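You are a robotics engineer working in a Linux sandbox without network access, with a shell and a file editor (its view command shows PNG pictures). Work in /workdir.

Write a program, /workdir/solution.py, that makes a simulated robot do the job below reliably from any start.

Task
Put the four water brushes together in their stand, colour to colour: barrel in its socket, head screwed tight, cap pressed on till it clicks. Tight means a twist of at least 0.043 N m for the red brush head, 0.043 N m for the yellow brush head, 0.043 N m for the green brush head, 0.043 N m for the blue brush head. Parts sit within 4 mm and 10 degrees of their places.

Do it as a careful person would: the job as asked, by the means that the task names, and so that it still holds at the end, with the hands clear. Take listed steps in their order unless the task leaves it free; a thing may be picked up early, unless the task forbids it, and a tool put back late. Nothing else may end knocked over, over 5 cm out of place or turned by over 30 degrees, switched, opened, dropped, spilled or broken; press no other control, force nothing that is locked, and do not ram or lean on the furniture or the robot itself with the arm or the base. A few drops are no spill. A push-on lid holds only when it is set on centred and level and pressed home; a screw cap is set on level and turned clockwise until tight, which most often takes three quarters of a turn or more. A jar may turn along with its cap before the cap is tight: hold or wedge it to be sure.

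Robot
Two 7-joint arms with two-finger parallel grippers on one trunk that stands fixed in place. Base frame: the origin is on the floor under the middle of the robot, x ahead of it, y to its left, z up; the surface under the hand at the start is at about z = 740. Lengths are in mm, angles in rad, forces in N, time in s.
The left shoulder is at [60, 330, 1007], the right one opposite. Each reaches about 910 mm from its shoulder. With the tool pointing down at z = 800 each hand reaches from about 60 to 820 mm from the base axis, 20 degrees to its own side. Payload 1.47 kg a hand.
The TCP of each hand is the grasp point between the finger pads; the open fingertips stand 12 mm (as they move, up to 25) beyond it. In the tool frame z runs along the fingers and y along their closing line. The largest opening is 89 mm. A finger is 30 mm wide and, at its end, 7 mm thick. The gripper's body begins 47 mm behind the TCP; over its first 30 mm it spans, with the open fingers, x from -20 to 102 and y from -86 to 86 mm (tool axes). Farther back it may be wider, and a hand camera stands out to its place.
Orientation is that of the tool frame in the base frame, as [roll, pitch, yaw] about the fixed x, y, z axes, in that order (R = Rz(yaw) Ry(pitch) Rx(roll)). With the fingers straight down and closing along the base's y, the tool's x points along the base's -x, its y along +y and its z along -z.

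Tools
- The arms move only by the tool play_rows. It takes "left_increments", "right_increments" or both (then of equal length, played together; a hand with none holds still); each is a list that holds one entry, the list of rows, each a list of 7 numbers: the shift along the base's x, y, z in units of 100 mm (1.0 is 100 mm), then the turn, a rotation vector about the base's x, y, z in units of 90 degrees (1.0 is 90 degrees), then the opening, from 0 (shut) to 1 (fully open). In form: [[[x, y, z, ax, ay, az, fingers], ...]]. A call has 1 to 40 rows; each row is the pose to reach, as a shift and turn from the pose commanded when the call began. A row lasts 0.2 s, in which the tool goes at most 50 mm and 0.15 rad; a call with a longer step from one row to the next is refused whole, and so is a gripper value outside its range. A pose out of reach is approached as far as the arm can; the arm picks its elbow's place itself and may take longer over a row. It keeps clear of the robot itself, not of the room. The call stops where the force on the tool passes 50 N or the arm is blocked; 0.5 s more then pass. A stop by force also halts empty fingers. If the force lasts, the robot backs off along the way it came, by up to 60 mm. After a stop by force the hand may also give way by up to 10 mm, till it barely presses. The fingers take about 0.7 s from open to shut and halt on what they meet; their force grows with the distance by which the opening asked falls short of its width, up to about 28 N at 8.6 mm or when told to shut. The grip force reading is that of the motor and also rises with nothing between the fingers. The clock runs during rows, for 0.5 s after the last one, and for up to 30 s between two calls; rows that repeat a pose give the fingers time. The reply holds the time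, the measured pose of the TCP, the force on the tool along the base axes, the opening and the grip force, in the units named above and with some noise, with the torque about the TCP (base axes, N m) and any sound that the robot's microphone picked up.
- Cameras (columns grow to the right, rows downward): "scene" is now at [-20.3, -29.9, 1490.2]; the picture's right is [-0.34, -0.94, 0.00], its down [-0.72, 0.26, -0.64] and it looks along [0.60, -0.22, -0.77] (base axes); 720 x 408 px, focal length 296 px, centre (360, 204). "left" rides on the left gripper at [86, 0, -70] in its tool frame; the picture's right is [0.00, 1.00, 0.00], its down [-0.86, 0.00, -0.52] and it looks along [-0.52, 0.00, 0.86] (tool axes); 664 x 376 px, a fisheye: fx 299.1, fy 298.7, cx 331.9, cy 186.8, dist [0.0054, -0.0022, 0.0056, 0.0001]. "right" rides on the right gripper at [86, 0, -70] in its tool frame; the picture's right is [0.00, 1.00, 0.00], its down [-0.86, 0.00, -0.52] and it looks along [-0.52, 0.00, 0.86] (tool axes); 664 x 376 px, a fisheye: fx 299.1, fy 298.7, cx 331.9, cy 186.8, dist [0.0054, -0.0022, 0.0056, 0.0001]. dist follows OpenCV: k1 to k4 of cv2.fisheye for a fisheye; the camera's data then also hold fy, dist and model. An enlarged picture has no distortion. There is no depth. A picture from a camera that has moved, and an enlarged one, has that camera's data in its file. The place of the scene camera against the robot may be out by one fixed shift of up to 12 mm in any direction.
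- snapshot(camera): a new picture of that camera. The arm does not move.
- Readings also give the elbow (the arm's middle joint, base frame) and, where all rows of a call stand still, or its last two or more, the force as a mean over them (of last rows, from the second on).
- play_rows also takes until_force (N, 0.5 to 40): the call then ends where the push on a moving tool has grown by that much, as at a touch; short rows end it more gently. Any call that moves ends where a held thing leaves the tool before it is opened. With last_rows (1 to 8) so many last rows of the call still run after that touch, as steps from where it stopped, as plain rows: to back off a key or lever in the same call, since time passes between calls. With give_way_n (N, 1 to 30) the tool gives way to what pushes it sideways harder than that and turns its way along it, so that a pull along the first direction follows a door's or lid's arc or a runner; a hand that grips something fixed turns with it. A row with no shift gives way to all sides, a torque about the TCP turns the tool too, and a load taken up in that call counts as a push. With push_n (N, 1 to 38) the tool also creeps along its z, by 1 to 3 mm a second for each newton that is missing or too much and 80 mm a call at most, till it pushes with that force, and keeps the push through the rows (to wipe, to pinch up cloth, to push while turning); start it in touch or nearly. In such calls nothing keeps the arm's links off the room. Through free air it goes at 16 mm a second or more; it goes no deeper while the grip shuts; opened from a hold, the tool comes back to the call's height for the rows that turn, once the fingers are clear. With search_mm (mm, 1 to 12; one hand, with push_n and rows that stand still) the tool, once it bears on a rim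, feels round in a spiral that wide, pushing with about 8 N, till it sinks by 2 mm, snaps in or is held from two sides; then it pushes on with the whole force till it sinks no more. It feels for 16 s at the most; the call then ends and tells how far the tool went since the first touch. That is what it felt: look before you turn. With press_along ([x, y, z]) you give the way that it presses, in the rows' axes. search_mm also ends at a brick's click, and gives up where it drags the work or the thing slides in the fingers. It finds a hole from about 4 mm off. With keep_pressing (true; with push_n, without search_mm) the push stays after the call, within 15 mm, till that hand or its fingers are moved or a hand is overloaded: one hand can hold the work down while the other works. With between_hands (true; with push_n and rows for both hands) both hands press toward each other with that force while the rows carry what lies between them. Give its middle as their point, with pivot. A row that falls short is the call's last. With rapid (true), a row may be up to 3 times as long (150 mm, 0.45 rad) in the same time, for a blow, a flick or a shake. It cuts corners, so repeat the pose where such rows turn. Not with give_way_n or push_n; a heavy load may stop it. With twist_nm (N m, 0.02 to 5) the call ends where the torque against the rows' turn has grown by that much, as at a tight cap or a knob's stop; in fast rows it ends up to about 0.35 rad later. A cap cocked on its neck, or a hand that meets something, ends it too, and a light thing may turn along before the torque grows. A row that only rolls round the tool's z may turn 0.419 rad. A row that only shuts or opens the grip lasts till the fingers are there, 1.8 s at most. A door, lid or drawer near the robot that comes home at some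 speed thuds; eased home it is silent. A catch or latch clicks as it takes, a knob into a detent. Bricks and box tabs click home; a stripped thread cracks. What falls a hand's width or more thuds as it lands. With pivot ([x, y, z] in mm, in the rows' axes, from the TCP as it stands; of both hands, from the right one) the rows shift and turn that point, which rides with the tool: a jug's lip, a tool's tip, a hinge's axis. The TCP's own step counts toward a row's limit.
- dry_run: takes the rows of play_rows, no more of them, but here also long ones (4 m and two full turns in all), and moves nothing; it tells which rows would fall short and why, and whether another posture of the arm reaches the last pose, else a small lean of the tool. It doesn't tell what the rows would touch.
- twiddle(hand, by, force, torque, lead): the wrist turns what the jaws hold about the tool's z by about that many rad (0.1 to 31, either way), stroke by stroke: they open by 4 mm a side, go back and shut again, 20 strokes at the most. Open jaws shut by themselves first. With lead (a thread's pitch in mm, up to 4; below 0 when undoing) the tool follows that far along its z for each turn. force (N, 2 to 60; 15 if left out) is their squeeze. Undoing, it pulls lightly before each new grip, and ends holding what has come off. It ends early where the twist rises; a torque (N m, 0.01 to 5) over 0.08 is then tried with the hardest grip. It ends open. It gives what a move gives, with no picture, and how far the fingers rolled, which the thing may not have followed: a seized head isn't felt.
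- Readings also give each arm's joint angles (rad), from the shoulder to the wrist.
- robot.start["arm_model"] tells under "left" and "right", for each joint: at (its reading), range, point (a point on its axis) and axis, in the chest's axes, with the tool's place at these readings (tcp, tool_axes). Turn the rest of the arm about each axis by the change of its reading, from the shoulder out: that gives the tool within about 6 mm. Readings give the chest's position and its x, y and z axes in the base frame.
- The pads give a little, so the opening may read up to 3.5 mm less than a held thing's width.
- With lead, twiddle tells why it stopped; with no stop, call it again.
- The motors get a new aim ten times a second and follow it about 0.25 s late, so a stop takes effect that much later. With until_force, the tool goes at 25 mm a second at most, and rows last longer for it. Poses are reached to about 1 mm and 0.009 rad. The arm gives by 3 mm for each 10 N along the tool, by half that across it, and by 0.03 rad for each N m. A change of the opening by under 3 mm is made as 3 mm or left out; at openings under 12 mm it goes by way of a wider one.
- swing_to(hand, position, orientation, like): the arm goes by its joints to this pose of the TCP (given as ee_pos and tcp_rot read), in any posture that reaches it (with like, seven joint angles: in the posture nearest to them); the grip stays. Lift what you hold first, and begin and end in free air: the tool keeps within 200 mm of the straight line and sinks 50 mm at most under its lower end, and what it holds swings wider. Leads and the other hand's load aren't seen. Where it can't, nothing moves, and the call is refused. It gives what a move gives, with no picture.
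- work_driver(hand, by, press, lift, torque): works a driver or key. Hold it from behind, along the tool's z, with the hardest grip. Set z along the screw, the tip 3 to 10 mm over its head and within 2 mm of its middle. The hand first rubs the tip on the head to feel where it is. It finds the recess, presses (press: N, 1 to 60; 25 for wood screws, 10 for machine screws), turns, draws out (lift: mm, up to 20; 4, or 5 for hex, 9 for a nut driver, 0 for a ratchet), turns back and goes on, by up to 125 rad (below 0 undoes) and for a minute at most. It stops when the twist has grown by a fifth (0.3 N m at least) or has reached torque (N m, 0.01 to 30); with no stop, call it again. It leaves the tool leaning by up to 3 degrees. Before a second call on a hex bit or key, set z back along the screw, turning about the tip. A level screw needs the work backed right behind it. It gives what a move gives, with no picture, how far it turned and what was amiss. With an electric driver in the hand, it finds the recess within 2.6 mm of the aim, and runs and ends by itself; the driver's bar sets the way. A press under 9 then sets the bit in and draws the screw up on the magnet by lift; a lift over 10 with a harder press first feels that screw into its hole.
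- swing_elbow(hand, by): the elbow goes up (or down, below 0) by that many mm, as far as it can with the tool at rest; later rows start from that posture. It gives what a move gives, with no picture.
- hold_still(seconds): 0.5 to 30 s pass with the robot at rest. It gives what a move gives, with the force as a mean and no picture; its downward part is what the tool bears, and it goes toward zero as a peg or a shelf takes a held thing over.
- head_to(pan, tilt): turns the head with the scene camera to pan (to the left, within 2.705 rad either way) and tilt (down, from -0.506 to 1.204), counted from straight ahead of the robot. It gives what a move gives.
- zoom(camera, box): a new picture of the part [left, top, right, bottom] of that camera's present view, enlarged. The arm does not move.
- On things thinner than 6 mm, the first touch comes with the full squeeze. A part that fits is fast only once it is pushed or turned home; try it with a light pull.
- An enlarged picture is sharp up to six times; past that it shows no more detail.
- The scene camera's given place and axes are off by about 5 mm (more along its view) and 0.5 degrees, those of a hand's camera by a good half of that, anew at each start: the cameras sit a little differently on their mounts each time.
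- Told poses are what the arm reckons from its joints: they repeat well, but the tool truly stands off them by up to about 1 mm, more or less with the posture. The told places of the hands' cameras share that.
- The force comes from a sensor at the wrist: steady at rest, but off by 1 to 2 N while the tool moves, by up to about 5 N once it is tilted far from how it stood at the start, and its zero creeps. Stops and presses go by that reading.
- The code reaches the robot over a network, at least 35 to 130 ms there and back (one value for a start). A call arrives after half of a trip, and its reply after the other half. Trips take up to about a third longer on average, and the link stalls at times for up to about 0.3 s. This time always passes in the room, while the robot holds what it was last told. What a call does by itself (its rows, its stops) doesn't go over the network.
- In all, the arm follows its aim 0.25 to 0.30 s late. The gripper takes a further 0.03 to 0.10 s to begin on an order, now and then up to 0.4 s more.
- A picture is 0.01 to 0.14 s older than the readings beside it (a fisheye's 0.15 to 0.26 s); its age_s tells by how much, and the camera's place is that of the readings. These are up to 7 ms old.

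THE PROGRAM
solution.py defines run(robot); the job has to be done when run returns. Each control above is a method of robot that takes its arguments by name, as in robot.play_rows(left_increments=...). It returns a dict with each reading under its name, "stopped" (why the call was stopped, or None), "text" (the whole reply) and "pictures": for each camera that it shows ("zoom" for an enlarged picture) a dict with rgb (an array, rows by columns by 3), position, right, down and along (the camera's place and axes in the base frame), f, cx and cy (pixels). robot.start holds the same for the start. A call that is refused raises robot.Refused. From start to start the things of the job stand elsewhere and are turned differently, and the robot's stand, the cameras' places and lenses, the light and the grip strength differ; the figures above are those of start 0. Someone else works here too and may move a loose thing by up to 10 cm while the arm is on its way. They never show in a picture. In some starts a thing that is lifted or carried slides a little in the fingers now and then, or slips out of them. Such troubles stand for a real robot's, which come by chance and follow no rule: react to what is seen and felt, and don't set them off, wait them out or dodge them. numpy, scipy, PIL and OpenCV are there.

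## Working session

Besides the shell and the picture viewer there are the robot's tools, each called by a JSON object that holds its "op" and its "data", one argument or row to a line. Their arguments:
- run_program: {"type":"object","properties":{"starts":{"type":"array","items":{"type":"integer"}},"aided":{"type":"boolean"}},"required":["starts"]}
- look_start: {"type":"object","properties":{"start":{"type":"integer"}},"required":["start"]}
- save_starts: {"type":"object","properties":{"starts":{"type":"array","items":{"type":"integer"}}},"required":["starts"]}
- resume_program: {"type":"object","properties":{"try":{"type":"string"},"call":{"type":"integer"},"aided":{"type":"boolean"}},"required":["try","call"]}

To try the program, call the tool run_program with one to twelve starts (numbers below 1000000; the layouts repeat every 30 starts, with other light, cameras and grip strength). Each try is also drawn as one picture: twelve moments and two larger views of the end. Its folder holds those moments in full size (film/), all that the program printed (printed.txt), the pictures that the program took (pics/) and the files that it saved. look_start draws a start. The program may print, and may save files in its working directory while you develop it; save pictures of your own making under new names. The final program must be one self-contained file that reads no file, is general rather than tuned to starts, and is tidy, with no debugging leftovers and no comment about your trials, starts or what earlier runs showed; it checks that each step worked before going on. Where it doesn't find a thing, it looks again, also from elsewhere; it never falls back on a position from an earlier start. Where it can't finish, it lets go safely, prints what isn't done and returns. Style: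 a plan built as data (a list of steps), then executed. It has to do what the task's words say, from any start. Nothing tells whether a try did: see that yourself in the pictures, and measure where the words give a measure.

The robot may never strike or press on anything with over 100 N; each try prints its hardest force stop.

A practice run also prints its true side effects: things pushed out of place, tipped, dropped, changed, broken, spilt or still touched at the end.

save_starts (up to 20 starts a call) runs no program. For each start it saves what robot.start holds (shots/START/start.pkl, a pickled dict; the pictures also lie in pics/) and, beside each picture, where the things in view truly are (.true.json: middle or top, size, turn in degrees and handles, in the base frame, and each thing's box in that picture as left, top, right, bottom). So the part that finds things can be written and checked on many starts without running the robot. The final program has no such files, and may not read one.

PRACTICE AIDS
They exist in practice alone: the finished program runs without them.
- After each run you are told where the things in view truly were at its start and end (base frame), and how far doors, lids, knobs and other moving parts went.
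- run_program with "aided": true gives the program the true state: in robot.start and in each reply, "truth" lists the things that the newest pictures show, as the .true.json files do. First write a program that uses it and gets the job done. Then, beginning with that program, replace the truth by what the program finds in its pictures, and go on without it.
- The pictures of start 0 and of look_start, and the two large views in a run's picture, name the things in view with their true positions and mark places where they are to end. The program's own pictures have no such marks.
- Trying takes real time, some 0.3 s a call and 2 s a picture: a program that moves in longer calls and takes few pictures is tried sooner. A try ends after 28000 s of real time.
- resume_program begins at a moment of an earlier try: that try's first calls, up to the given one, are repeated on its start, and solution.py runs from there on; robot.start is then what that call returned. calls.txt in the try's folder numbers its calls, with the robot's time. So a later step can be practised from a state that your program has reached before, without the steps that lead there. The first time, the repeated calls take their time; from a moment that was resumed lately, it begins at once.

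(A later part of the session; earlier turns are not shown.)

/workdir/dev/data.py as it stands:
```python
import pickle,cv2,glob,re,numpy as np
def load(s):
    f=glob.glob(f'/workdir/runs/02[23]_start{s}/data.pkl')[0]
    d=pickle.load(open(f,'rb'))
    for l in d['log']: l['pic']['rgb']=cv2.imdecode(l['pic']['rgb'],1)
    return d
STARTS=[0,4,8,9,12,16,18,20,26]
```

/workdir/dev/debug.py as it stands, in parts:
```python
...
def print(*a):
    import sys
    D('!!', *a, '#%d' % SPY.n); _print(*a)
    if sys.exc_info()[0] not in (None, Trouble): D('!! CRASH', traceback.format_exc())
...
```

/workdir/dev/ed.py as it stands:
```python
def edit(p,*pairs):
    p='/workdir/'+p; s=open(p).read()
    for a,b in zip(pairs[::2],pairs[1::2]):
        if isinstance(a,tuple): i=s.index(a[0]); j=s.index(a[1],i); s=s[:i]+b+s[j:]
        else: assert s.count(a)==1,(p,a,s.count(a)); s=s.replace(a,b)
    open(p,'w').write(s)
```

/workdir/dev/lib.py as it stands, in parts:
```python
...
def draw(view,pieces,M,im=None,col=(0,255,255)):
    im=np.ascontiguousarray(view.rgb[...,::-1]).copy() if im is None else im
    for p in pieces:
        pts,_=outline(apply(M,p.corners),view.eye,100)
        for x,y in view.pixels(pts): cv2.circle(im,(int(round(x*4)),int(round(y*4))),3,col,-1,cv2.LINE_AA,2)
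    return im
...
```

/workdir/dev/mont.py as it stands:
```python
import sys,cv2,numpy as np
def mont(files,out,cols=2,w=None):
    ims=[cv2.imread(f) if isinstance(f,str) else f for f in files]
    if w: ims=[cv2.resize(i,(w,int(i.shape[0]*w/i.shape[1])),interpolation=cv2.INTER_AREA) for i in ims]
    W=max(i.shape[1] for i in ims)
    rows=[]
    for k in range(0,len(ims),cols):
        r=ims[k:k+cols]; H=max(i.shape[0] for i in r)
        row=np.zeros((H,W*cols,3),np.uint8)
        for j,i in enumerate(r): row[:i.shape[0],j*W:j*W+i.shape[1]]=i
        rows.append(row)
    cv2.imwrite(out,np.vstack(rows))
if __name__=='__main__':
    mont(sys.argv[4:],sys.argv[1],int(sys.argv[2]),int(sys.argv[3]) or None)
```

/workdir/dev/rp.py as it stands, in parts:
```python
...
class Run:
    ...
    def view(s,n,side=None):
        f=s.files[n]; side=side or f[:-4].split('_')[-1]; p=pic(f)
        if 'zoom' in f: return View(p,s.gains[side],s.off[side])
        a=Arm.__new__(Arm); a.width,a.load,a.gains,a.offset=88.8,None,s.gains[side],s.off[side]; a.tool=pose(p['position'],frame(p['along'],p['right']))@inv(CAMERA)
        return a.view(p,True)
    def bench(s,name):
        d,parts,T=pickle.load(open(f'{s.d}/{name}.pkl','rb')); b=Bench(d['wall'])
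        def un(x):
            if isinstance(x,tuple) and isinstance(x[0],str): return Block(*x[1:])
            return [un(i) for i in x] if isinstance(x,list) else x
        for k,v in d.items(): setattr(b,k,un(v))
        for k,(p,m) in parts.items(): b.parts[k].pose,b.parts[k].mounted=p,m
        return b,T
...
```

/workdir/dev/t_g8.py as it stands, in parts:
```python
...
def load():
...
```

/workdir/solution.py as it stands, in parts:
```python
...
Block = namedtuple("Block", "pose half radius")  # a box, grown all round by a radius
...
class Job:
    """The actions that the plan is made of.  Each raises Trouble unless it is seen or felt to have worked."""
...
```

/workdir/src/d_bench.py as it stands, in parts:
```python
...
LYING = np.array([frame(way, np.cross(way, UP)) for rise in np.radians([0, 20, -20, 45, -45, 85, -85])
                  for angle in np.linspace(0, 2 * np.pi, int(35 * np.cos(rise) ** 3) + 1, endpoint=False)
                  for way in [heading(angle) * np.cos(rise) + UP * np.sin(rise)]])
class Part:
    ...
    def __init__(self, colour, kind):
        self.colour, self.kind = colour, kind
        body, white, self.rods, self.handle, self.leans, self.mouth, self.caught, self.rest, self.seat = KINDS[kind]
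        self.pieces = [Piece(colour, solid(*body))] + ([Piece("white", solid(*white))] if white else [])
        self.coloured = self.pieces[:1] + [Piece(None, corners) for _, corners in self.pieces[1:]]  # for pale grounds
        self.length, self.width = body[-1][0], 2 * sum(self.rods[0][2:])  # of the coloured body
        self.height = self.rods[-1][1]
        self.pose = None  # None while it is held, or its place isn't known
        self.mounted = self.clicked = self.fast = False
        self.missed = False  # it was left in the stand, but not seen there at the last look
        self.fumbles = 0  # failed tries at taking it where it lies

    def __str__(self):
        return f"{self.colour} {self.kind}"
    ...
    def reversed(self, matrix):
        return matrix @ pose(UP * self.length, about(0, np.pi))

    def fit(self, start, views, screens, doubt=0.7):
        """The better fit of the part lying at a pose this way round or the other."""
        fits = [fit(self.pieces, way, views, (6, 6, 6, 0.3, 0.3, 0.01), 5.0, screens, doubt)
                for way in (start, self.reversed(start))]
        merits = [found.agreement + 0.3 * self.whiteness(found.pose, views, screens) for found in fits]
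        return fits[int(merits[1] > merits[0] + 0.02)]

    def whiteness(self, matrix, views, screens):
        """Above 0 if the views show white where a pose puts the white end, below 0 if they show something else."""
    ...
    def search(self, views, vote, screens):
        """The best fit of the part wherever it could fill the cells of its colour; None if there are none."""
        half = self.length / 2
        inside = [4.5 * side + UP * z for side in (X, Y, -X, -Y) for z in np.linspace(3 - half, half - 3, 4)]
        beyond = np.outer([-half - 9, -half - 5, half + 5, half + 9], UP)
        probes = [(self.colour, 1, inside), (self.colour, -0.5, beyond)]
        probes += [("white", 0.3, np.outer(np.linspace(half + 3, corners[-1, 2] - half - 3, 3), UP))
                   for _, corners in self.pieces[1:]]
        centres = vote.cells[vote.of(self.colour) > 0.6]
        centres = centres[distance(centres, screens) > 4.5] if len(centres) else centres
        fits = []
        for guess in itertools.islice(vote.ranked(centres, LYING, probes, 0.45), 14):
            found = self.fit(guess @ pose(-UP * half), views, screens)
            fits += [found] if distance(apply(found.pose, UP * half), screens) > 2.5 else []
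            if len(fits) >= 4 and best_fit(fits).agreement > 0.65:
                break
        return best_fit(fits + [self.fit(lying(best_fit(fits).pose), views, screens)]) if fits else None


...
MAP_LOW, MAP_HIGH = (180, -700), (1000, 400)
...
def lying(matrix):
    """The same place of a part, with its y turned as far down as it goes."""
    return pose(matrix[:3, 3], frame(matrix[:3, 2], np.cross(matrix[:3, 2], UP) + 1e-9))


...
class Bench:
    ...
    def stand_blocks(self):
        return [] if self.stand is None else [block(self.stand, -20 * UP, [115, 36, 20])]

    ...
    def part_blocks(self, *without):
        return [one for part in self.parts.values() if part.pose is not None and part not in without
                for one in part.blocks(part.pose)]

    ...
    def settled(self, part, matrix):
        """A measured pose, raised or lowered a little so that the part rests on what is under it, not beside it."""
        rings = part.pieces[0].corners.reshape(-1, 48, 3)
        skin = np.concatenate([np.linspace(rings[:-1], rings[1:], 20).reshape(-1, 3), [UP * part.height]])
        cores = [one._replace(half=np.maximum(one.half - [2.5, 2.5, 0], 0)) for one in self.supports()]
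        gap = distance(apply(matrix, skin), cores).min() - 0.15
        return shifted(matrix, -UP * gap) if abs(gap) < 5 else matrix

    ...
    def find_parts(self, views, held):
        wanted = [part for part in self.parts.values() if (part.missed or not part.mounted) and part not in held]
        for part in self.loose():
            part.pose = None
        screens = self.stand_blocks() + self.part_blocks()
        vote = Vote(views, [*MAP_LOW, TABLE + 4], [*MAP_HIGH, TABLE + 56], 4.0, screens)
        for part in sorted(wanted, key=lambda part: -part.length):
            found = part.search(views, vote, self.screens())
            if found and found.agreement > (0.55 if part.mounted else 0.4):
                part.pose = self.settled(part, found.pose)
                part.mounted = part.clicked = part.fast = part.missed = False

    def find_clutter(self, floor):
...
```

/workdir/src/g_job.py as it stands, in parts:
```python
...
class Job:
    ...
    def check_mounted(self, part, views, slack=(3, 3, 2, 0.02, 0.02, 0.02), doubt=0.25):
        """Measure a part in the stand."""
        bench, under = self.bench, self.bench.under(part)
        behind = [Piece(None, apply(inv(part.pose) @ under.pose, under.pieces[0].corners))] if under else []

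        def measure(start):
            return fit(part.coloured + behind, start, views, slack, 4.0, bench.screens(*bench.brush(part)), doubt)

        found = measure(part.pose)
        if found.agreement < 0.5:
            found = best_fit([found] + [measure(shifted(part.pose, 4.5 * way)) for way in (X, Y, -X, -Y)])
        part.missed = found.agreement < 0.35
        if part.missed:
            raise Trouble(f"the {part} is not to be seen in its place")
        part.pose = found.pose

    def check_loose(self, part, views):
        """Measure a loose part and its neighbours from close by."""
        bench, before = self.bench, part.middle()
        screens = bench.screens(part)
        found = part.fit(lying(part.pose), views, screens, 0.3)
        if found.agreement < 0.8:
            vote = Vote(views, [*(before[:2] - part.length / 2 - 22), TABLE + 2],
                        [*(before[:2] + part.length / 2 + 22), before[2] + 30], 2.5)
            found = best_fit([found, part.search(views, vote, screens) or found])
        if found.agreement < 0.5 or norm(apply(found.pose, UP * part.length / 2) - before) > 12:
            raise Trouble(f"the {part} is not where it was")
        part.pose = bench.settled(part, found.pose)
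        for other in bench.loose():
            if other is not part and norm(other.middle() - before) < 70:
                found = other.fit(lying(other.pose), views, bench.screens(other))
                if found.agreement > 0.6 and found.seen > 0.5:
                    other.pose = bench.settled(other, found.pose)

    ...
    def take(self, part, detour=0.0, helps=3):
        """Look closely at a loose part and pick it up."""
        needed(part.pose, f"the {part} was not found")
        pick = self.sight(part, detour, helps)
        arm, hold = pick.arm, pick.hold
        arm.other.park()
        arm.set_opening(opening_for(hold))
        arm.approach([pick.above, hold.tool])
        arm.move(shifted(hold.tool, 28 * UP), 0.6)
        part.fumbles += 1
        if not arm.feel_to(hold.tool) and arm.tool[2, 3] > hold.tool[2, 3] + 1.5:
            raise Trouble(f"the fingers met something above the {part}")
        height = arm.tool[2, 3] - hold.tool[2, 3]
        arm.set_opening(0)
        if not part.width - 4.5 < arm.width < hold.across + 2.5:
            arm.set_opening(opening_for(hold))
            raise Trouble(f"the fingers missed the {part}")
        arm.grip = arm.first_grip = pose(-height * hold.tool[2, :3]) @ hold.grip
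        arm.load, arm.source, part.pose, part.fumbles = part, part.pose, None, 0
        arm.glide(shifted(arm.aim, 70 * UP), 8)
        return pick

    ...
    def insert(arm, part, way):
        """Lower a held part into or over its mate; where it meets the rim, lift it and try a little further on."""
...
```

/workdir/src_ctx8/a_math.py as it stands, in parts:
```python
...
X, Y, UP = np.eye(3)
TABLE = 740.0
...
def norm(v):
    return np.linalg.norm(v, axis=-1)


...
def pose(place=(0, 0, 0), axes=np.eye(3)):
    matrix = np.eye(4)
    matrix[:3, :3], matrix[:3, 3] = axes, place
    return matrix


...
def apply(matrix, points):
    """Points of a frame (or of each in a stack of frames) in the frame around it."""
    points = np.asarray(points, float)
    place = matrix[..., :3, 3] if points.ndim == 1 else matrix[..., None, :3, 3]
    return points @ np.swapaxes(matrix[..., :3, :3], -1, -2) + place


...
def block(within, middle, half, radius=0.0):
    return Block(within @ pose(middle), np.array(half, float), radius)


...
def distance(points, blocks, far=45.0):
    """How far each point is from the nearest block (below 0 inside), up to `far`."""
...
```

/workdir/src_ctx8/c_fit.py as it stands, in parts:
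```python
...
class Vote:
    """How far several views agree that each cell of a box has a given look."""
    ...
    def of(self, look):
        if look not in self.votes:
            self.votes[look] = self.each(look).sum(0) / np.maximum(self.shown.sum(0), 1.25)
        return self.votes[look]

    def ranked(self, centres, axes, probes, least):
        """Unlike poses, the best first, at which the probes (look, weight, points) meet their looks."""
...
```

```bash
cd /workdir && cat src/c_fit.py src/b_view.py
```

```text
# ------------------------------------------------------------------ outlines

Piece = namedtuple("Piece", "look corners")  # a convex solid of one look; with no look it only hides edges
Fit = namedtuple("Fit", "pose agreement seen")  # shares of the outline that match, and that are in view


def solid(*sections):
    """Corners of a solid along z from its sections: (z, radius, straight half length in x, the same in y)."""
    around = np.array([heading(angle) for angle in np.radians(np.arange(3.75, 360, 7.5))])
    return np.concatenate([around * radius + np.sign(around) * [*(straight or (0, 0)), 0] + z * UP
                           for z, radius, *straight in sections])


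def outline(corners, eye, count):
    """Points spread along the outline of a convex solid as an eye sees it, and their outward normals."""
    local = (corners - eye) @ frame(corners.mean(0) - eye, X)
    flat = local[:, :2] / local[:, 2:]
    ring = cv2.convexHull(flat.astype(np.float32) * 1000, returnPoints=False)[:, 0]
    ring = np.r_[ring, ring[0]]
    along = np.r_[0, np.cumsum(norm(np.diff(flat[ring], axis=0)) + 1e-12)]
    places = np.interp((np.arange(count) + 0.5) / count * along[-1], along, np.arange(len(ring)))
    edge = places.astype(int)
    start, way = corners[ring[edge]], corners[ring[edge + 1]] - corners[ring[edge]]
    points = start + way * (places - edge)[:, None]
    return points, unit(np.cross(way, points - eye))


def edges(view, look, points, normals, reach):
    """How far along each normal the look ends, and whether it clearly does so within reach."""
    grain = view.grain(points[0])
    reach = max(reach, 2.5 * grain)
    step, wide = max(grain * 0.7, reach / 12), 5
    count = int(reach / step) + wide
    colours = view.colours(points[:, None] + normals[:, None] * (np.arange(-count, count) + 0.5)[:, None] * step)
    sums = np.pad(np.cumsum(likeness(colours, look), 1), ((0, 0), (1, 0)))
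    falls = (2 * sums[:, wide:-wide] - sums[:, :-2 * wide] - sums[:, 2 * wide:]) / wide
    start = np.argmax(falls - np.linspace(-0.3, 0.3, falls.shape[1]) ** 2, 1)
    window = np.take_along_axis(colours, (start[:, None] + np.arange(2 * wide))[..., None], 1)
    inner, outer = window[:, :2].mean(1), window[:, -2:].mean(1)
    change = outer - inner
    if look in COLOURS:  # shading on the part must not count
        change -= 0.9 * unit(inner) * np.sum(change * unit(inner), 1, keepdims=True)
    whole = np.sum(change * (outer - inner), 1, keepdims=True) + 1
    share = np.einsum("nkc,nc->nk", outer[:, None] - window, change) / whole
    return (start - count + np.clip(share, 0, 1).sum(1)) * step, falls[np.arange(len(points)), start] > 0.4


def misses(pieces, matrix, view, reach, screens):
    """For each point of a shape's outlines: place, normal, way to the edge, trust in that, and whether it shows."""
    table = []
    for look, corners in (piece for piece in pieces if piece.look):
        points, normals = outline(apply(matrix, corners), view.eye, int(np.ptp(corners, axis=0).max() * 1.2) + 16)
        shown = view.shows(points + normals * 1.5, screens)
        for other in pieces:
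            if other.corners is not corners:
                shown &= ~within_outline(points + normals * 0.7, apply(matrix, other.corners), view.eye)
        offsets, found = edges(view, look, points, normals, reach)
        table.append((points, normals, offsets, (found & shown) * (0.4 if look == "white" else 1.0), shown))
    return [np.concatenate(column) for column in zip(*table)]


def fit(pieces, start, views, slack, reach=5.0, screens=(), doubt=0.7, pivot=None):
    """Move a shape till its outlines lie on the edges in the views.

    `slack` tells how far it may shift along, and turn about, the axes that it starts with, at its middle or a pivot;
    `doubt` how far the view of it may be shifted in each picture.  All edges may also lie a little in or out.
    """
    matrix, axes = start, start[:3, :3]
    if pivot is None:
        pivot = np.concatenate([piece.corners for piece in pieces if piece.look]).mean(0)
    stiffness = 1 / np.square([*slack, *np.repeat(doubt * np.ones(len(views)), 2), 0.1])
    moved = np.zeros(len(stiffness))
    for reach in np.maximum(reach * np.array([1, 0.8, 0.5, 0.3, 0.2, 0.1]), 0.9):
        middle, table = apply(matrix, pivot), []
        for index, view in enumerate(views):
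            sideways, own = frame(middle - view.eye, X)[:, :2], slice(6 + 2 * index, 8 + 2 * index)
            seen_at = shifted(matrix, sideways @ moved[own])
            points, normals, offsets, trust, shown = misses(pieces, seen_at, view, reach, screens)
            rates = np.zeros((len(points), len(moved)))
            rates[:, :3], rates[:, 3:6] = normals @ axes, np.cross(points - middle, normals) @ axes
            rates[:, own], rates[:, -1] = normals @ sideways, 1
            table.append((rates, offsets - moved[-1], trust, shown, view.grain(points)))
        rates, offsets, trust, shown, grain = map(np.concatenate, zip(*table))
        left = offsets
        for spread in np.maximum(reach * np.array([[1], [0.5], [0.3], [0.2]]), 0.6 * grain):
            weighted = rates.T * trust / (1 + (left / spread) ** 2) ** 2 / (0.5 + grain) ** 2
            change = np.linalg.solve(weighted @ rates + np.diag(stiffness), weighted @ offsets - stiffness * moved)
            left = offsets - rates @ change
        moved += change
        matrix = pose(middle + axes @ change[:3], turn(axes @ change[3:6])) @ pose(-middle) @ matrix
    matched = np.sum((trust > 0) * np.exp(-(left / (0.3 + grain)) ** 2))
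    return Fit(matrix, matched / max(shown.sum(), 20), shown.mean())


def best_fit(fits):
    return max(fits, key=lambda found: found.agreement * found.seen ** 0.5)


def within_outline(points, corners, eye):
    """Which points an eye sees in line with a convex solid."""
    _, normals = outline(corners, eye, 24)
    return ((points - eye) @ normals.T).max(1) < 0


def finger_pieces(opening):
    """The ends of both fingers in the tool frame: a pad on a slightly larger plate."""
    flat = pose([0, 0, fingertip(opening) - 18], frame(-Y, X))
    layers = (0.55, 11.5, 13.9), (3.05, 12.4, 14.6), (7.35, 12.4, 14.6)
    return [Piece("dark", apply(flat, solid(*((side * (opening / 2 + out), 3.4, x, y) for out, x, y in layers))))
            for side in (1, -1)]


class Vote:
    """How far several views agree that each cell of a box has a given look."""

    def __init__(self, views, low, high, step, screens=()):
        self.low, self.step = np.array(low, float), step
        self.cells = np.stack(np.meshgrid(*(np.arange(a, b + 0.1, step) for a, b in zip(low, high)), indexing="ij"), -1)
        sheet = self.cells.reshape(len(self.cells), -1, 3)
        shown = np.array([view.shows(sheet, screens) for view in views])
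        self.colours = np.concatenate([view.colours(sheet)[mask] for view, mask in zip(views, shown)])
        self.shown = shown.reshape((-1,) + self.cells.shape[:-1])
        self.votes = {}

    def each(self, look):
        votes = np.zeros(self.shown.shape, np.float32)
        votes[self.shown] = likeness(self.colours, look)
        return votes

    def of(self, look):
        if look not in self.votes:
            self.votes[look] = self.each(look).sum(0) / np.maximum(self.shown.sum(0), 1.25)
        return self.votes[look]

    def ranked(self, centres, axes, probes, least):
        """Unlike poses, the best first, at which the probes (look, weight, points) meet their looks."""
        centres = centres[::1 + len(centres) // 4000]
        score = np.zeros((len(centres), len(axes)))
        shape = np.array(self.cells.shape[:-1])
        base = np.round((centres - self.low) / self.step).astype(int)
        for look, weight, points in probes:
            votes = self.of(look)
            for point in points:
                index = base[:, None] + np.round(axes @ point / self.step).astype(int)
                index = np.ravel_multi_index(np.moveaxis(index, -1, 0), shape, "clip")
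                score += votes.flat[index] * weight / len(points)
        score -= 0.15 * (np.abs(axes[:, 2, 2]) - np.abs(axes[:, 2, 2]).min())  # things rather lie than stand
        while score.size and score.max() > least:
            centre, way = np.unravel_index(np.argmax(score), score.shape)
            yield pose(centres[centre], axes[way])
            alike = np.sum(axes * axes[way], (1, 2)) > 2.4
            score[np.ix_(norm(centres - centres[centre]) < 12, alike)] = -np.inf


# ------------------------------------------------------------------ pictures

WOOD = np.array([200.0, 173.0, 137.0])  # the table's colour after balancing


def ramp(value, low, high):
    return np.clip((value - low) / (high - low), 0, 1)


def tints(rgb):
    """How much warmer (redder) and paler (bluer) than the table balanced colours are."""
    red, green, blue = np.moveaxis(rgb / WOOD + 0.02, -1, 0)
    return np.log(red / green), np.log(blue / green)


def likeness(rgb, look):
    """How much balanced colours look like a part's colour or a kind of surface, from 0 to 1."""
    red, green, blue = np.moveaxis(rgb, -1, 0) + 8
    if look == "red":
        return ramp(1 - (green + 1.5 * np.abs(green - blue)) / red, 0.1, 0.36)
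    if look == "yellow":
        return ramp(1 - blue / green, 0.3, 0.55) * ramp(green / red, 0.62, 0.72) * ramp(green / red, 1.2, 1.05)
    if look == "green":
        return ramp(1 - np.maximum(red, blue) / green, 0.03, 0.3)
    if look == "blue":
        return ramp(1 - np.maximum(red, green) / blue, 0.12, 0.45)
    if look == "dark":
        return ramp(rgb.max(-1), 115, 60)
    warm, pale = tints(rgb)
    if look == "white":
        return ramp(pale, 0.04, 0.16) * ramp(pale, 0.5, 0.38) * ramp(np.abs(warm + 0.1), 0.2, 0.12) * ramp(red, 50, 70)
    if look == "board":
        return ramp(warm, 0.05, 0.13) * ramp(warm, 0.5, 0.4) * ramp(np.abs(pale + 0.08), 0.3, 0.2) * ramp(red, 45, 60)
    return ramp(np.abs(warm), 0.1, 0.06) * ramp(pale, 0.09, 0.05) * ramp(pale, -0.2, -0.14) * ramp(red, 55, 75)


class View:
    """A picture with its camera's place and lens."""

    def __init__(self, picture, gains=1.0, offset=(0, 0, 0), screens=()):
        self.rgb, self.gains = cv2.GaussianBlur(picture["rgb"], (0, 0), 0.6), gains
        self.screens = list(screens)  # blocks that stand in the view
        self.axes = frame(picture["along"], picture["right"])
        self.eye = picture["position"] + self.axes @ offset
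        self.focal = np.array([picture["f"], picture.get("fy", picture["f"])])
        self.centre = np.array([picture["cx"], picture["cy"]]) - 0.5
        self.bend = picture["dist"] if picture.get("model") == "fisheye" else None

    def pixels(self, points):
        """Columns and rows of points; far outside the picture for those that the lens can't see."""
        local = (points - self.eye) @ self.axes
        aside, ahead = np.hypot(local[..., 0], local[..., 1]) + 1e-9, local[..., 2]
        angle = np.arctan2(aside, ahead)
        if self.bend is None:
            radius = aside / np.maximum(ahead, 1e-3)
        else:
            radius = angle * np.polyval([*self.bend[::-1], 1], angle ** 2)
        pixels = self.centre + self.focal * local[..., :2] * (radius / aside)[..., None]
        return np.where(angle[..., None] < 1.05, pixels, -1e3)

    def shows(self, points, screens=()):
        pixels = self.pixels(points)
        inside = np.all((pixels > 2) & (pixels < np.array(self.rgb.shape[1::-1]) - 3), -1)
        inside[inside] = ~hidden(points[inside], self.eye, [*self.screens, *screens])
        return inside

    def colours(self, points):
        """Balanced colours seen at points (at least a row of them); black outside the picture."""
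        pixels = self.pixels(points).astype(np.float32)
        seen = cv2.remap(self.rgb, pixels.reshape(-1, *pixels.shape[-2:]), None, cv2.INTER_LINEAR)
        return (seen * np.float32(self.gains)).reshape(points.shape)

    def grain(self, point):
        """The size of a pixel at a point."""
        return norm(point - self.eye) / self.focal[0]


def grid(xs, ys, z):
    return np.stack(np.meshgrid(xs, ys, [z], indexing="ij"), -1)[:, :, 0].astype(float)


def colour_gains(view):
    """Gains that give the bare table its standard colour; most of what lies before the robot is table."""
    points = grid(np.arange(280, 680, 5), np.arange(-470, 120, 5), TABLE)
    seen = view.colours(points)[view.shows(points)]
    seen = seen[seen.max(1) > 0.6 * np.median(seen.max(1))] + 1
    ratios = np.log(seen / seen[:, 1:2])
    usual = np.median(ratios, 0)
    for width in (0.15, 0.08, 0.05):
        like = norm(ratios - usual) < width
        usual = np.median(ratios[like], 0)
    return WOOD / np.exp(usual) / np.percentile(seen[like, 1], 65)


def side_wall(view):
    """Where the table ends on the robot's right: the wall there is paler than the wood."""
    ys = np.arange(-380.0, -780.0, -1.0)
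    colours = view.colours(grid(np.arange(300, 700, 3), ys, TABLE))
    pale = np.ma.median(np.ma.masked_where(colours.max(-1) < 50, tints(colours)[1]), 0).filled(0)
    steps = np.convolve(pale, np.r_[np.ones(30), -np.ones(30)] / 30, "valid")
    return ys[np.argmax(steps) + 30] if steps.max() > 0.04 else ys[-1]
```

```bash
cd /workdir && cat dev/lib.py; cat > dev/t_up.py <<'E'
from rp import *
R=Run('046',76)
b,T=R.bench('b0871')
surv=[int(l.split('#')[1]) for l in R.log if l.startswith(' survey')][1:]
part=b.parts['green','cap']
true=np.array(T['green brush cap']['centre']); print(true,T['green brush cap'])
for n0 in surv:
    ns=[n for n in sorted(R.files) if n>n0][:8]
    ns=[n for n in ns if 'zoom' not in R.files[n] and n<n0+24]
    views=[R.view(n) for n in ns]
    part.pose=None
    screens=b.stand_blocks()+b.part_blocks()
    vote=Vote(views,[*MAP_LOW,TABLE+4],[*MAP_HIGH,TABLE+56],4.0,screens)
    f=part.search(views,vote,b.screens())
    g=part.fit(pose([*true[:2],TABLE]),views,b.screens())
    near=norm(vote.cells-true)<12
    print(n0,len(views),'found',apply(f.pose,22*UP).round(),round(f.agreement,2),round(f.seen,2),'true',(apply(g.pose,22*UP)-true).round(1),round(g.pose[2,2],2),round(g.agreement,2),round(g.seen,2),'vote',vote.of('green')[near].max().round(2))
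E
cd dev && python3 t_up.py
```

```text
import glob,sys,time
sys.path.insert(0,'/workdir/dev')
exec(''.join(open(f).read() for f in sorted(glob.glob('/workdir/src/*.py'))))
from data import *
from mont import mont
np.set_printoptions(precision=2,suppress=True,linewidth=170)
def draw(view,pieces,M,im=None,col=(0,255,255)):
    im=np.ascontiguousarray(view.rgb[...,::-1]).copy() if im is None else im
    for p in pieces:
        pts,_=outline(apply(M,p.corners),view.eye,100)
        for x,y in view.pixels(pts): cv2.circle(im,(int(round(x*4)),int(round(y*4))),3,col,-1,cv2.LINE_AA,2)
    return im
def gains_of(d): return {h:colour_gains(View(d['start'][h])) for h in('left','right')}
[531.  20. 762.] {'name': 'green brush cap', 'centre': [531.0, 20.0, 762.0], 'size': [15.0, 15.0, 44.0], 'yaw': 35.0, 'tilt': 0, 'foot_top_z': [740.0, 784.0]}
639 8 found [503. 384. 761.] 0.52 0.25 true [ 1.1  0.6 -0.5] 1.0 0.87 0.62 vote 1.0
669 8 found [506. 374. 775.] 0.65 0.25 true [1.2 0.6 0.6] 1.0 0.86 0.73 vote 1.0
697 8 found [504. 364. 786.] 0.46 0.34 true [1.7 0.2 0.9] 1.0 0.87 0.68 vote 1.0
765 8 found [506. 376. 771.] 0.53 0.38 true [ 1.2  1.2 -0.5] 1.0 0.88 0.75 vote 1.0
795 8 found [508. 382. 765.] 0.49 0.33 true [1.6 0.4 1.5] 1.0 0.85 0.73 vote 1.0
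823 8 found [504. 364. 788.] 0.65 0.12 true [ 1.3  0.4 -0.5] 1.0 0.85 0.77 vote 1.0
851 8 found [532.  20. 761.] 0.83 0.75 true [1.3 0.  0.7] 1.0 0.82 0.75 vote 1.0
884 8 found [533.  20. 761.] 0.85 0.75 true [1.7 0.2 1.4] 1.0 0.84 0.75 vote 1.0
912 8 found [505. 383. 759.] 0.54 0.28 true [1.5 0.9 1.5] 1.0 0.88 0.75 vote 1.0
939 8 found [507. 378. 770.] 0.64 0.25 true [1.2 0.9 1. ] 1.0 0.84 0.68 vote 1.0
967 8 found [503. 365. 786.] 0.68 0.12 true [ 1.6 -0.   1.5] 1.0 0.78 0.64 vote 1.0
995 8 found [503. 366. 786.] 0.66 0.12 true [1.4 1.  0.5] 1.0 0.89 0.53 vote 1.0
```

```bash
cd /workdir && cat > dev/t_up2.py <<'E'
from rp import *
R=Run('046',76)
b,T=R.bench('b0871')
part=b.parts['green','cap']
true=np.array(T['green brush cap']['centre'])
ns=[n for n in sorted(R.files) if 871<n<883]; print(ns,[R.files[n][-16:] for n in ns])
views=[R.view(n,'right') for n in ns]
print([v.eye for v in views], part.pose)
sc=b.screens(part)
ims=[]
for st in (lying(part.pose),part.reversed(lying(part.pose)),pose([*true[:2],TABLE])):
    f=fit(part.pieces,st,views,(6,6,6,.3,.3,.01),5.0,sc,.3)
    print(apply(f.pose,22*UP)-true,f.pose[:3,2],f.agreement,f.seen, apply(b.settled(part,f.pose),22*UP)-true)
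    ims.append(np.hstack([draw(v,part.pieces,f.pose) for v in views]))
cv2.imwrite('/workdir/pics/m1.png',np.vstack(ims))
E
cd dev && python3 t_up2.py
```

```text
[877, 879] ['ics/944_zoom.png', 'ics/946_zoom.png']
[array([489.67, -93.09, 945.23]), array([437.67, -81.09, 942.73])] [[  0.99   0.15  -0.   532.3 ]
 [  0.15  -0.99   0.01  19.78]
 [ -0.    -0.01  -1.   784.15]
 [  0.     0.     0.     1.  ]]
[ 0.41 -1.69 -0.77] [-0.   -0.02 -1.  ] 0.8518975396042243 1.0 [ 0.41 -1.69  0.15]
[ 0.46 -1.57  1.19] [0.01 0.02 1.  ] 0.8599950057229281 1.0 [ 0.46 -1.57  0.3 ]
[ 0.43 -1.63  1.28] [0.01 0.02 1.  ] 0.8769310864797757 1.0 [ 0.43 -1.63  0.29]
```

```bash
cd /workdir && cat src/e_arm.py; grep -n "def distance" -A16 src/a_math.py
```

```text
# -------------------------------------------------------------------- motion

# Bounds on the TCP's x, y, z and on the elbow's x while an arm travels.  A load goes low and well inside the table's
# edge if it can, so that it stays on the table should it slip.
EMPTY_RANGE = (60, -900, 0, -120), (1000, 600, 1400, 500)
LOADED_RANGE = (230, -900, 0, -120), (1000, 350, 1100, 500)
CAREFUL_RANGE = (420, -900, 0, -120), (1000, 250, 970, 500)


class Arm:
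    """One arm with its gripper and camera; its moves are checked against the bench."""

    def __init__(self, robot, side, bench, gains):
        self.robot, self.side, self.bench, self.gains = robot, side, bench, gains
        self.other = None
        self.load = self.source = None  # the part held, and the pose that it was taken from
        self.grip = self.first_grip = None  # its pose in the tool frame as last measured, and as it was taken
        self.offset, self.calibrated = np.zeros(3), False  # how far the camera sits from its told place
        self.clicks = 0
        self.random = np.random.default_rng(0)
        self.read(robot.start)
        self.aim, self.opening = self.tool, self.width

    def read(self, reply):
        def reading(name):
            return np.array(reply[f"{self.side}_{name}"])
        self.q = reading("joint angles") * SIGNS[self.side]
        self.tool = pose(reading("ee_pos"), Rotation.from_euler("xyz", reading("tcp_rot")).as_matrix())
        self.width = min(float(reading("gripper_width")), FULL_OPENING)

    def call(self, control, **arguments):
        reply = getattr(self.robot, control)(**arguments)
        self.read(reply)
        self.clicks += "snap" in (reply.get("heard") or "")
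        if self.load and (self.width < 7 or "left the tool" in (reply["stopped"] or "")):
            part, self.load, self.aim = self.load, None, self.tool
            raise Trouble(f"the {part} slipped out of the fingers")
        return reply

    # The camera

    def view(self, picture, past_hand):
        face, tip = self.width / 2, fingertip(self.width)
        screens = [block(self.tool, [0, side * (face + out), tip - back], half, 1.2) for side in (1, -1)
                   for out, back, half in ((5, 20, [15.5, 4.5, 20]), (26, 57, [18, 28, 25]))]
        screens += self.load.blocks(self.tool @ self.grip) if self.load and past_hand else []
        return View(picture, self.gains, self.offset, screens)

    def snapshot(self):
        return self.view(self.robot.snapshot(camera=self.side)["pictures"][self.side], True)

    def zoom(self, point, size, past_hand=True):
        """An enlarged picture that is `size` across at a point."""
        lens, camera = self.robot.start["pictures"][self.side], self.tool @ CAMERA
        local = (point - camera[:3, 3]) @ camera[:3, :3]
        middle = np.array([lens["cx"], lens["cy"]]) + lens["f"] * angle_between(local, UP) * unit(local[:2])
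        half = np.clip(lens["f"] * size / 2 / norm(local), 40, 186)
        middle = np.clip(middle, half, np.array(lens["rgb"].shape[1::-1]) - half)
        box = [int(edge) for edge in (*(middle - half), *(middle + half))]
        return self.view(self.robot.zoom(camera=self.side, box=box)["pictures"]["zoom"], past_hand)

    def look(self, poses, point, size):
        """Enlarged pictures of a point from each of some tool poses."""
        views = []
        for target in poses:
            self.move(target)
            views.append(self.zoom(point, size))
        return views

    def calibrate(self):
        """Learn the camera's true place from how it sees the open fingers."""
        if self.calibrated or self.width < 80:
            return
        view = self.zoom(apply(self.tool, 5 * UP), 135)
        view.screens = []
        found = fit(finger_pieces(self.width), self.tool, [view], (4, 4, 4, 0.002, 0.002, 0.002), doubt=0.01)
        if found.agreement > 0.3:
            self.offset = self.offset + (self.tool[:3, 3] - found.pose[:3, 3]) @ view.axes
            self.calibrated = found.agreement > 0.45

    # What is in the way

    def balls(self):
        hand = hand_balls(self.width)
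        return np.concatenate([hand, self.load.balls(self.grip)]) if self.load else hand

    def obstacles(self):
        return self.bench.blocks() + self.other.as_blocks(self.other.q)

    def as_blocks(self, q):
        middles, radii = arm_balls(self.side, q[None], np.array([(0, 0, -10, 65), (0, 0, -85, 125)]))
        return [Block(pose(middle), np.zeros(3), radius + 15) for middle, radius in zip(middles[0], radii)]

    def strain(self, q, blocks):
        """A cost for each posture: it rises near obstacles and joint limits, and is inf at them."""
        cost = np.full(len(q), np.inf)
        able = np.flatnonzero(joint_room(q) > 0.16)
        if len(able):
            room = clearance(*arm_balls(self.side, q[able]), blocks).min(1)
            tight = np.maximum(0, 0.55 - joint_room(q[able]))
            bent_back = ramp(q[able, 5], 0.4, 0)
            cost[able] = np.where(room > 0, np.maximum(0, 1 - room / 30) ** 2 * 4 + tight ** 2 * 20 + bent_back, np.inf)
        return cost

    def reach(self, poses, blocks, q=None):
        """Postures for the first pose from which the tool can go straight through the others, and their costs."""
        first = q = postures(self.side, poses[0]) if q is None else q
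        cost = self.strain(q, blocks)
        for target in poses[1:]:
            able = np.isfinite(cost)
            if not able.any():
                break
            first, before = first[able], q[able]
            q = follow(self.side, before, target)
            cost = np.maximum(cost[able], self.strain(q, blocks)) + np.nan_to_num(norm(q - before)) ** 2 / 2
        able = np.isfinite(cost)
        return first[able], cost[able]

    def route(self, goal, blocks, bounds, tries):
        """Postures joined by free joint lines from here to the goal, grown as two random trees; or None."""
        balls, ends = self.balls(), np.array([self.q, goal])

        def room(q):
            return clearance(*arm_balls(self.side, q, balls), blocks)

        def whereabouts(q):
            """The TCP's place and the elbow's x."""
            _, origins, tool = links(self.side, q)
            return np.column_stack([tool[:, :3, 3], origins[1][:, 0]])

        low = np.minimum(bounds[0], whereabouts(ends).min(0) - 15)
        high = np.maximum(bounds[1], whereabouts(ends).max(0) + 20)
        least = np.minimum(room(ends).min(0) - 2, 14)

        def free(start, end):
            line = joint_line(start, end)
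            places = whereabouts(line)
            return (np.all((low < places) & (places < high))
                    and np.all(room(line[::6]) > least) and np.all(room(line) > least))

        if free(self.q, goal):
            return [goal]
        trees = [[self.q]], [[goal]]
        for attempt in range(tries):
            wish = self.q + (goal - self.q) * self.random.uniform(-0.1, 1.1)
            wish += self.random.normal(0, 0.25 + attempt / tries, 7)
            grown, facing = trees[attempt % 2], trees[1 - attempt % 2]
            branch = min(grown, key=lambda path: norm((path[-1] - wish) * LEVERS))
            wish = branch[-1] + (wish - branch[-1]) * min(1, 0.8 / norm(wish - branch[-1]))
            if joint_room(wish) < 0.16 or not free(branch[-1], wish):
                continue
            grown.append(branch + [wish])
            for partner in sorted(facing, key=lambda path: norm((path[-1] - wish) * LEVERS))[:2]:
                if free(wish, partner[-1]):
                    path = (grown[-1] + partner[::-1])[::-1 if attempt % 2 else 1]
                    short, at = [], 0
                    while at < len(path) - 1:
                        at = next(i for i in range(len(path) - 1, at, -1) if i == at + 1 or free(path[at], path[i]))
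                        short.append(path[at])
                    return short
        return None

    # Moves

    def swing(self, goal):
        """Go along the joint line to a posture, in pieces that the robot takes as they are; tells if it got there."""
        longest = np.inf
        for _ in range(40):
            line = joint_line(self.q, goal)
            tcp = tool_pose(self.side, line)[:, :3, 3]
            end = min(len(line) - 1, longest)
            while end > 1 and (np.abs(line[end] - self.q).max() > 1.9
                               or norm(tcp[:end + 1] - np.linspace(tcp[0], tcp[end], end + 1)).max() > 130
                               or tcp[:end + 1, 2].min() < min(tcp[0, 2], tcp[end, 2]) - 30):
                end = max(1, int(end * 0.7))
            target = tool_pose(self.side, line[end])
            try:
                reply = self.call("swing_to", hand=self.side, position=target[:3, 3].tolist(),
                                  orientation=roll_pitch_yaw(target), like=(line[end] * SIGNS[self.side]).tolist())
            except self.robot.Refused:
                longest = end // 2
                if longest < 3:
                    return False
                continue
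            self.aim = self.tool if reply["stopped"] else target
            if reply["stopped"]:
                raise Trouble(f"the {self.side} arm was stopped on its way")
            if np.abs(self.q - line[end]).max() > 0.5:
                return False
            if end == len(line) - 1:
                return True
        return False

    def travel(self, goals, costs=0.0):
        """Go to one of several postures, preferring near and easy ones."""
        blocks = self.obstacles()
        choice = []
        for q in goals[np.argsort(costs + norm((goals - self.q) * LEVERS) / 700)]:
            if len(choice) < 6 and all(norm(q - taken) > 0.45 for taken in choice):
                choice.append(q)
        efforts = [(EMPTY_RANGE, 0, 2), (EMPTY_RANGE, 80, 6), (EMPTY_RANGE, 500, 6)]
        if self.load:
            efforts = [(CAREFUL_RANGE, 0, 2), (CAREFUL_RANGE, 150, 4), (LOADED_RANGE, 80, 6), (LOADED_RANGE, 500, 6)]
        for bounds, tries, count in efforts:
            for goal in choice[:count]:
                path = self.route(goal, blocks, bounds, tries)
                if path and all(self.swing(q) for q in path):
                    return
        raise Trouble(f"no free way for the {self.side} arm")

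    def glide(self, target, step=20.0, rest=1, **options):
        """Move the tool in a straight line; returns the robot's reply."""
        shift, spin = target[:3, 3] - self.aim[:3, 3], turn_between(self.aim, target)
        count = int(np.clip(np.ceil(max(norm(shift) / step, norm(spin) / 0.12)), 1, 40 - rest))
        rows = [[*map(float, np.r_[shift / 100, spin / (np.pi / 2)] * min(1, row / count)),
                 float(min(1, self.opening / FULL_OPENING))] for row in range(1, count + rest + 1)]
        reply = self.call("play_rows", **{f"{self.side}_increments": [rows]}, **options)
        if "out of reach" in reply["text"]:
            target = self.tool
        elif reply["stopped"]:
            share = np.clip((self.tool - self.aim)[:3, 3] @ shift / (shift @ shift + 1e-6), 0, 1)
            target = pose(self.aim[:3, 3] + shift * share, turn(spin * share) @ self.aim[:3, :3])
        self.aim = target
        return reply

    def move(self, target, within=2.5, point=(0, 0, 0)):
        """Glide through free air, and take out what the readings show to be left over at a point of the tool."""
        for _ in range(3):
            stopped = self.glide(target)["stopped"]
            error = apply(target, point) - apply(self.tool, point)
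            if stopped or norm(error) < within:
                break
            self.aim = shifted(target, -error)
        else:
            self.aim = target
        if stopped or norm(error) > 5:
            raise Trouble(f"the {self.side} hand did not get where it was sent")

    def feel_to(self, target, force=4.0, step=4.0):
        """Move gently and stop at a touch; tells whether the way was free."""
        return not self.glide(target, step, until_force=force)["stopped"]

    def approach(self, poses):
        """Get to the first pose, in a posture from which the tool can glide on through the others."""
        blocks = self.obstacles()
        near = norm(poses[0][:3, 3] - self.tool[:3, 3]) < 160 and norm(turn_between(self.tool, poses[0])) < 0.8
        goals, costs = self.reach(poses, blocks)
        if (near and room_along([self.tool, poses[0]], self.balls(), blocks) > 5
                and np.any(self.reach([self.tool, *poses], blocks, self.q[None])[1] < costs.min(initial=9) + 1.5)):
            self.move(poses[0])
        else:
            self.travel(goals, costs)

    def set_opening(self, opening):
        self.opening = opening
        self.glide(self.aim, rest=2)

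    def park(self):
        if norm(self.tool[:3, 3] - tool_pose(self.side, REST)[:3, 3]) > 30:
            self.travel(np.array([[*REST[:6], roll] for roll in (-1.5, 0, 1.5)]))
117:def distance(points, blocks, far=45.0):
118-    """How far each point is from the nearest block (below 0 inside), up to `far`."""
119-    flat = points.reshape(-1, 3)
120-    nearest = np.full(len(flat), far)
121-    low, high = flat.min(0), flat.max(0)
122-    for matrix, half, radius in blocks:
123-        middle, extent = matrix[:3, 3], np.abs(matrix[:3, :3]) @ half + radius + far
124-        if np.any(middle - extent > high) or np.any(middle + extent < low):
125-            continue
126-        near = np.flatnonzero(np.abs(flat[:, 2] - middle[2]) < extent[2])
127-        for axis in (1, 0):
128-            near = near[np.abs(flat[near, axis] - middle[axis]) < extent[axis]]
129-        beyond = np.abs((flat[near] - middle) @ matrix[:3, :3]) - half
130-        gap = norm(np.maximum(beyond, 0)) + np.minimum(beyond.max(1), 0) - radius
131-        nearest[near] = np.minimum(nearest[near], gap)
132-    return nearest.reshape(points.shape[:-1])
133-
```

```bash
cd /workdir && cp -r src src_ctx9 && cat dev/ed.py && cat > /tmp/e1.py <<'E'
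import sys; sys.path.insert(0,'/workdir/dev')
from ed import edit
edit('src/c_fit.py',
'''def best_fit(fits):
    return max(fits, key=lambda found: found.agreement * found.seen ** 0.5)
''','''def merit(found):
    return found.agreement * found.seen ** 0.5


def best_fit(fits):
    return max(fits, key=merit)
''')
edit('src/d_bench.py',
'''        self.fumbles = 0  # failed tries at taking it where it lies
''','''        self.fumbles = 0  # failed tries at taking it where it lies
        self.decoys = []  # blocks round the places where it seemed to be from afar, but was not
''',
'''        """The better fit of the part lying at a pose this way round or the other."""''',
'''        """The better fit of the part at a pose this way round or the other; if it stands, rather on its base."""''',
'''        merits = [found.agreement + 0.3 * self.whiteness(found.pose, views, screens) for found in fits]
''','''        merits = [found.agreement + 0.3 * self.whiteness(found.pose, views, screens) + 0.06 * found.pose[2, 2] ** 5
                  for found in fits]
''',
'''        fits = []
        for guess in itertools.islice(vote.ranked(centres, LYING, probes, 0.45), 14):
            found = self.fit(guess @ pose(-UP * half), views, screens)
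            fits += [found] if distance(apply(found.pose, UP * half), screens) > 2.5 else []
            if len(fits) >= 4 and best_fit(fits).agreement > 0.65:
                break
''','''        fits, tried = [], []
        for guess in itertools.islice(vote.ranked(centres, LYING, probes, 0.45), 200):
            if sum(norm(guess[:3, 3] - place) < 70 for place in tried) >= 12:  # leave some tries for other places
                continue
            tried.append(guess[:3, 3])
            found = self.fit(guess @ pose(-UP * half), views, screens)
            fits += [found] if distance(apply(found.pose, UP * half), screens) > 2.5 else []
            if len(tried) >= 30 or len(fits) >= 4 and merit(best_fit(fits)) > 0.55:
                break
''',
'''if abs(gap) < 5 else matrix''','''if -9 < gap < 5 else matrix''',
'''            found = part.search(views, vote, self.screens())
            if found and found.agreement > (0.55 if part.mounted else 0.4):
                part.pose = self.settled(part, found.pose)
                part.mounted = part.clicked = part.fast = part.missed = False
''','''            found = part.search(views, vote, self.screens() + part.decoys)
            if found and found.agreement > (0.55 if part.mounted else 0.4):
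                part.pose = self.settled(part, found.pose)
                part.mounted = part.clicked = part.fast = part.missed = False
            else:
                part.decoys = []
''')
edit('src/g_job.py',
'''        if found.agreement < 0.5 or norm(apply(found.pose, UP * part.length / 2) - before) > 12:
''','''        if found.agreement < 0.5:
            part.decoys.append(block(pose(before), 0 * UP, [0, 0, 0], 25))
        if found.agreement < 0.5 or norm(apply(found.pose, UP * part.length / 2) - before) > 12:
''',
'''part, part.pose, None, 0
''','''part, part.pose, None, 0
        part.decoys = []
''')
E
python3 /tmp/e1.py && cd dev && time python3 t_up.py; grep -n "def block" -A6 ../src/a_math.py; grep -n "def hidden" -A22 ../src/a_math.py
```

```text
def edit(p,*pairs):
    p='/workdir/'+p; s=open(p).read()
    for a,b in zip(pairs[::2],pairs[1::2]):
        if isinstance(a,tuple): i=s.index(a[0]); j=s.index(a[1],i); s=s[:i]+b+s[j:]
        else: assert s.count(a)==1,(p,a,s.count(a)); s=s.replace(a,b)
    open(p,'w').write(s)
[531.  20. 762.] {'name': 'green brush cap', 'centre': [531.0, 20.0, 762.0], 'size': [15.0, 15.0, 44.0], 'yaw': 35.0, 'tilt': 0, 'foot_top_z': [740.0, 784.0]}
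639 8 found [532.  21. 762.] 0.87 0.62 true [ 1.1  0.6 -0.5] 1.0 0.87 0.62 vote 1.0
669 8 found [532.  21. 763.] 0.86 0.73 true [1.2 0.6 0.6] 1.0 0.86 0.73 vote 1.0
697 8 found [533.  20. 763.] 0.87 0.68 true [1.7 0.2 0.9] 1.0 0.87 0.68 vote 1.0
765 8 found [532.  21. 762.] 0.88 0.75 true [ 1.2  1.2 -0.5] 1.0 0.88 0.75 vote 1.0
795 8 found [533.  20. 764.] 0.85 0.73 true [1.6 0.4 1.5] 1.0 0.85 0.73 vote 1.0
823 8 found [532.  20. 762.] 0.87 0.77 true [ 1.3  0.4 -0.5] 1.0 0.85 0.77 vote 1.0
851 8 found [532.  20. 763.] 0.83 0.75 true [1.3 0.  0.7] 1.0 0.82 0.75 vote 1.0
884 8 found [533.  20. 763.] 0.84 0.75 true [1.7 0.2 1.4] 1.0 0.84 0.75 vote 1.0
912 8 found [533.  21. 764.] 0.88 0.75 true [1.5 0.9 1.5] 1.0 0.88 0.75 vote 1.0
939 8 found [532.  21. 763.] 0.85 0.68 true [1.2 0.9 1. ] 1.0 0.84 0.68 vote 1.0
967 8 found [503. 365. 786.] 0.68 0.12 true [ 1.6 -0.   1.5] 1.0 0.78 0.64 vote 1.0
995 8 found [532.  21. 762.] 0.89 0.53 true [1.4 1.  0.5] 1.0 0.89 0.53 vote 1.0
109:def block(within, middle, half, radius=0.0):
110-    return Block(within @ pose(middle), np.array(half, float), radius)
111-
112-
113-def summit(one):
114-    return one.pose[2, 3] + np.abs(one.pose[2, :3]) @ one.half + one.radius
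115-
135:def hidden(points, eye, blocks):
136-    """Which points lie in a block or behind it."""
137-    covered = np.zeros(points.shape[:-1], bool)
138-    for matrix, half, radius in blocks:
139-        start, way = (eye - matrix[:3, 3]) @ matrix[:3, :3], (points - eye) @ matrix[:3, :3] + 1e-9
140-        enter, leave = 0.0, 1.0
141-        for axis in range(3):
142-            middle, spread = -start[axis] / way[..., axis], (half[axis] + radius) / np.abs(way[..., axis])
143-            enter, leave = np.maximum(enter, middle - spread), np.minimum(leave, middle + spread)
144-        covered |= enter < leave
145-    return covered
146-
147-
148-def clearance(middles, radii, blocks):
149-    """Room round each ball, up to 40 mm; the balls run along the last axis but one."""
150-    room = np.empty(middles.shape[:-1])
151-    for group in (radii < 16, radii >= 16):
152-        if group.any():
153-            room[..., group] = distance(middles[..., group, :], blocks, radii[group].max() + 40) - radii[group]
154-    return np.minimum(room, 40)
155-
156-
157-def room_along(poses, balls, blocks):
real	0m58.771s
user	1m25.935s
sys	0m0.850s
```

```bash
cd /workdir && sed -n '850,853p;930,933p' runs/046_start76/calls.txt | cut -c1-150; cat > dev/exp_resume.py <<'E'


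_init2 = Job.__init__
def _pic(f):
    import json
    j = json.load(open(f[:-4] + '.json')); p = {k: (np.array(v) if isinstance(v, list) else v) for k, v in j.items()}; p['rgb'] = cv2.imread(f)[..., ::-1].copy(); return p
def init2(self, robot):
    d = '/workdir/runs/046_start76'
    robot.start = dict(robot.start, pictures={h: _pic(f'{d}/pics/000_{h}.png') for h in ('left', 'right')})
    _init2(self, robot)
    dd, parts, T = pickle.load(open(d + '/b0871.pkl', 'rb')); b = self.bench
    def un(x):
        if isinstance(x, tuple) and isinstance(x[0], str): return Block(*x[1:])
        return [un(i) for i in x] if isinstance(x, list) else x
    for k, v in dd.items(): setattr(b, k, un(v))
    for k, (p, m) in parts.items(): b.parts[k].pose, b.parts[k].mounted, b.parts[k].fast = p, m, m
    self.surveys = 1
Job.__init__ = init2
E
cat src/*.py dev/debug.py dev/exp_resume.py > solution.py
```

```text
850 1727.3 s zoom
851 1730.0 s play_rows
852 1731.6 s play_rows
853 1733.7 s swing_to
930 1875.9 s swing_to
931 1876.0 s snapshot
932 1896.0 s swing_to
933 1897.6 s play_rows
```

{"op": "resume_program", "data": {
  "try": "046_start76",
  "call": 850,
  "aided": true
}}

```text
start 76: the program ran to its end; ended at 1841 s after 65 calls; force stops 0; side effects: none; picture: runs/047_start76/film.png
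truly, at the start (base frame, mm): brush stand middle [573.0, -173.0, 760.0], turned -81.0 degrees; red brush barrel middle [443.0, -491.0, 764.0], turned -110.0 degrees; yellow brush barrel middle [479.0, -393.0, 764.0], turned -110.0 degrees; green brush barrel middle [425.0, -540.0, 764.0], turned -110.0 degrees; blue brush barrel middle [461.0, -442.0, 764.0], turned -110.0 degrees; red brush head middle [738.0, -176.0, 749.0], turned -57.0 degrees; red brush cap middle [666.0, -544.0, 747.0], turned 110.0 degrees; yellow brush head middle [674.0, -345.0, 755.0], turned 42.0 degrees; yellow brush cap middle [693.0, -515.0, 748.0], turned -109.0 degrees; green brush head middle [397.0, -258.0, 748.0], turned -114.0 degrees; green brush cap middle [703.0, -219.0, 756.0], turned -12.0 degrees; blue brush head middle [458.0, -212.0, 746.0], turned -139.0 degrees; blue brush cap middle [708.0, -553.0, 748.0], turned -123.0 degrees; barrel board middle [450.0, -466.0, 748.0], turned -110.0 degrees; stamp frame middle [555.0, 173.0, 774.0], turned -90.0 degrees
truly, at the end (base frame, mm): brush stand middle [573.0, -173.0, 760.0], turned -81.0 degrees; red brush barrel middle [566.0, -89.0, 799.0], turned -84.0 degrees; yellow brush barrel middle [575.0, -144.0, 799.0], turned -81.0 degrees; green brush barrel middle [584.0, -199.0, 799.0], turned -81.0 degrees; blue brush barrel middle [593.0, -254.0, 799.0], turned -82.0 degrees; red brush head middle [566.0, -89.0, 868.0], turned 99.0 degrees; red brush cap middle [566.0, -89.0, 881.0], turned 44.0 degrees; yellow brush head middle [575.0, -144.0, 868.0], turned -157.0 degrees; yellow brush cap middle [575.0, -144.0, 881.0], turned -18.0 degrees; green brush head middle [584.0, -199.0, 868.0], turned -145.0 degrees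; green brush cap middle [584.0, -199.0, 881.0], turned 71.0 degrees; blue brush head middle [593.0, -254.0, 868.0], turned -124.0 degrees; blue brush cap middle [593.0, -254.0, 881.0], turned 131.0 degrees; red letter peg middle [507.0, 453.0, 762.0], turned -90.0 degrees; barrel board middle [450.0, -466.0, 748.0], turned -110.0 degrees; letter rack middle [540.0, 453.0, 749.0], turned -90.0 degrees
All four brushes are assembled.
```

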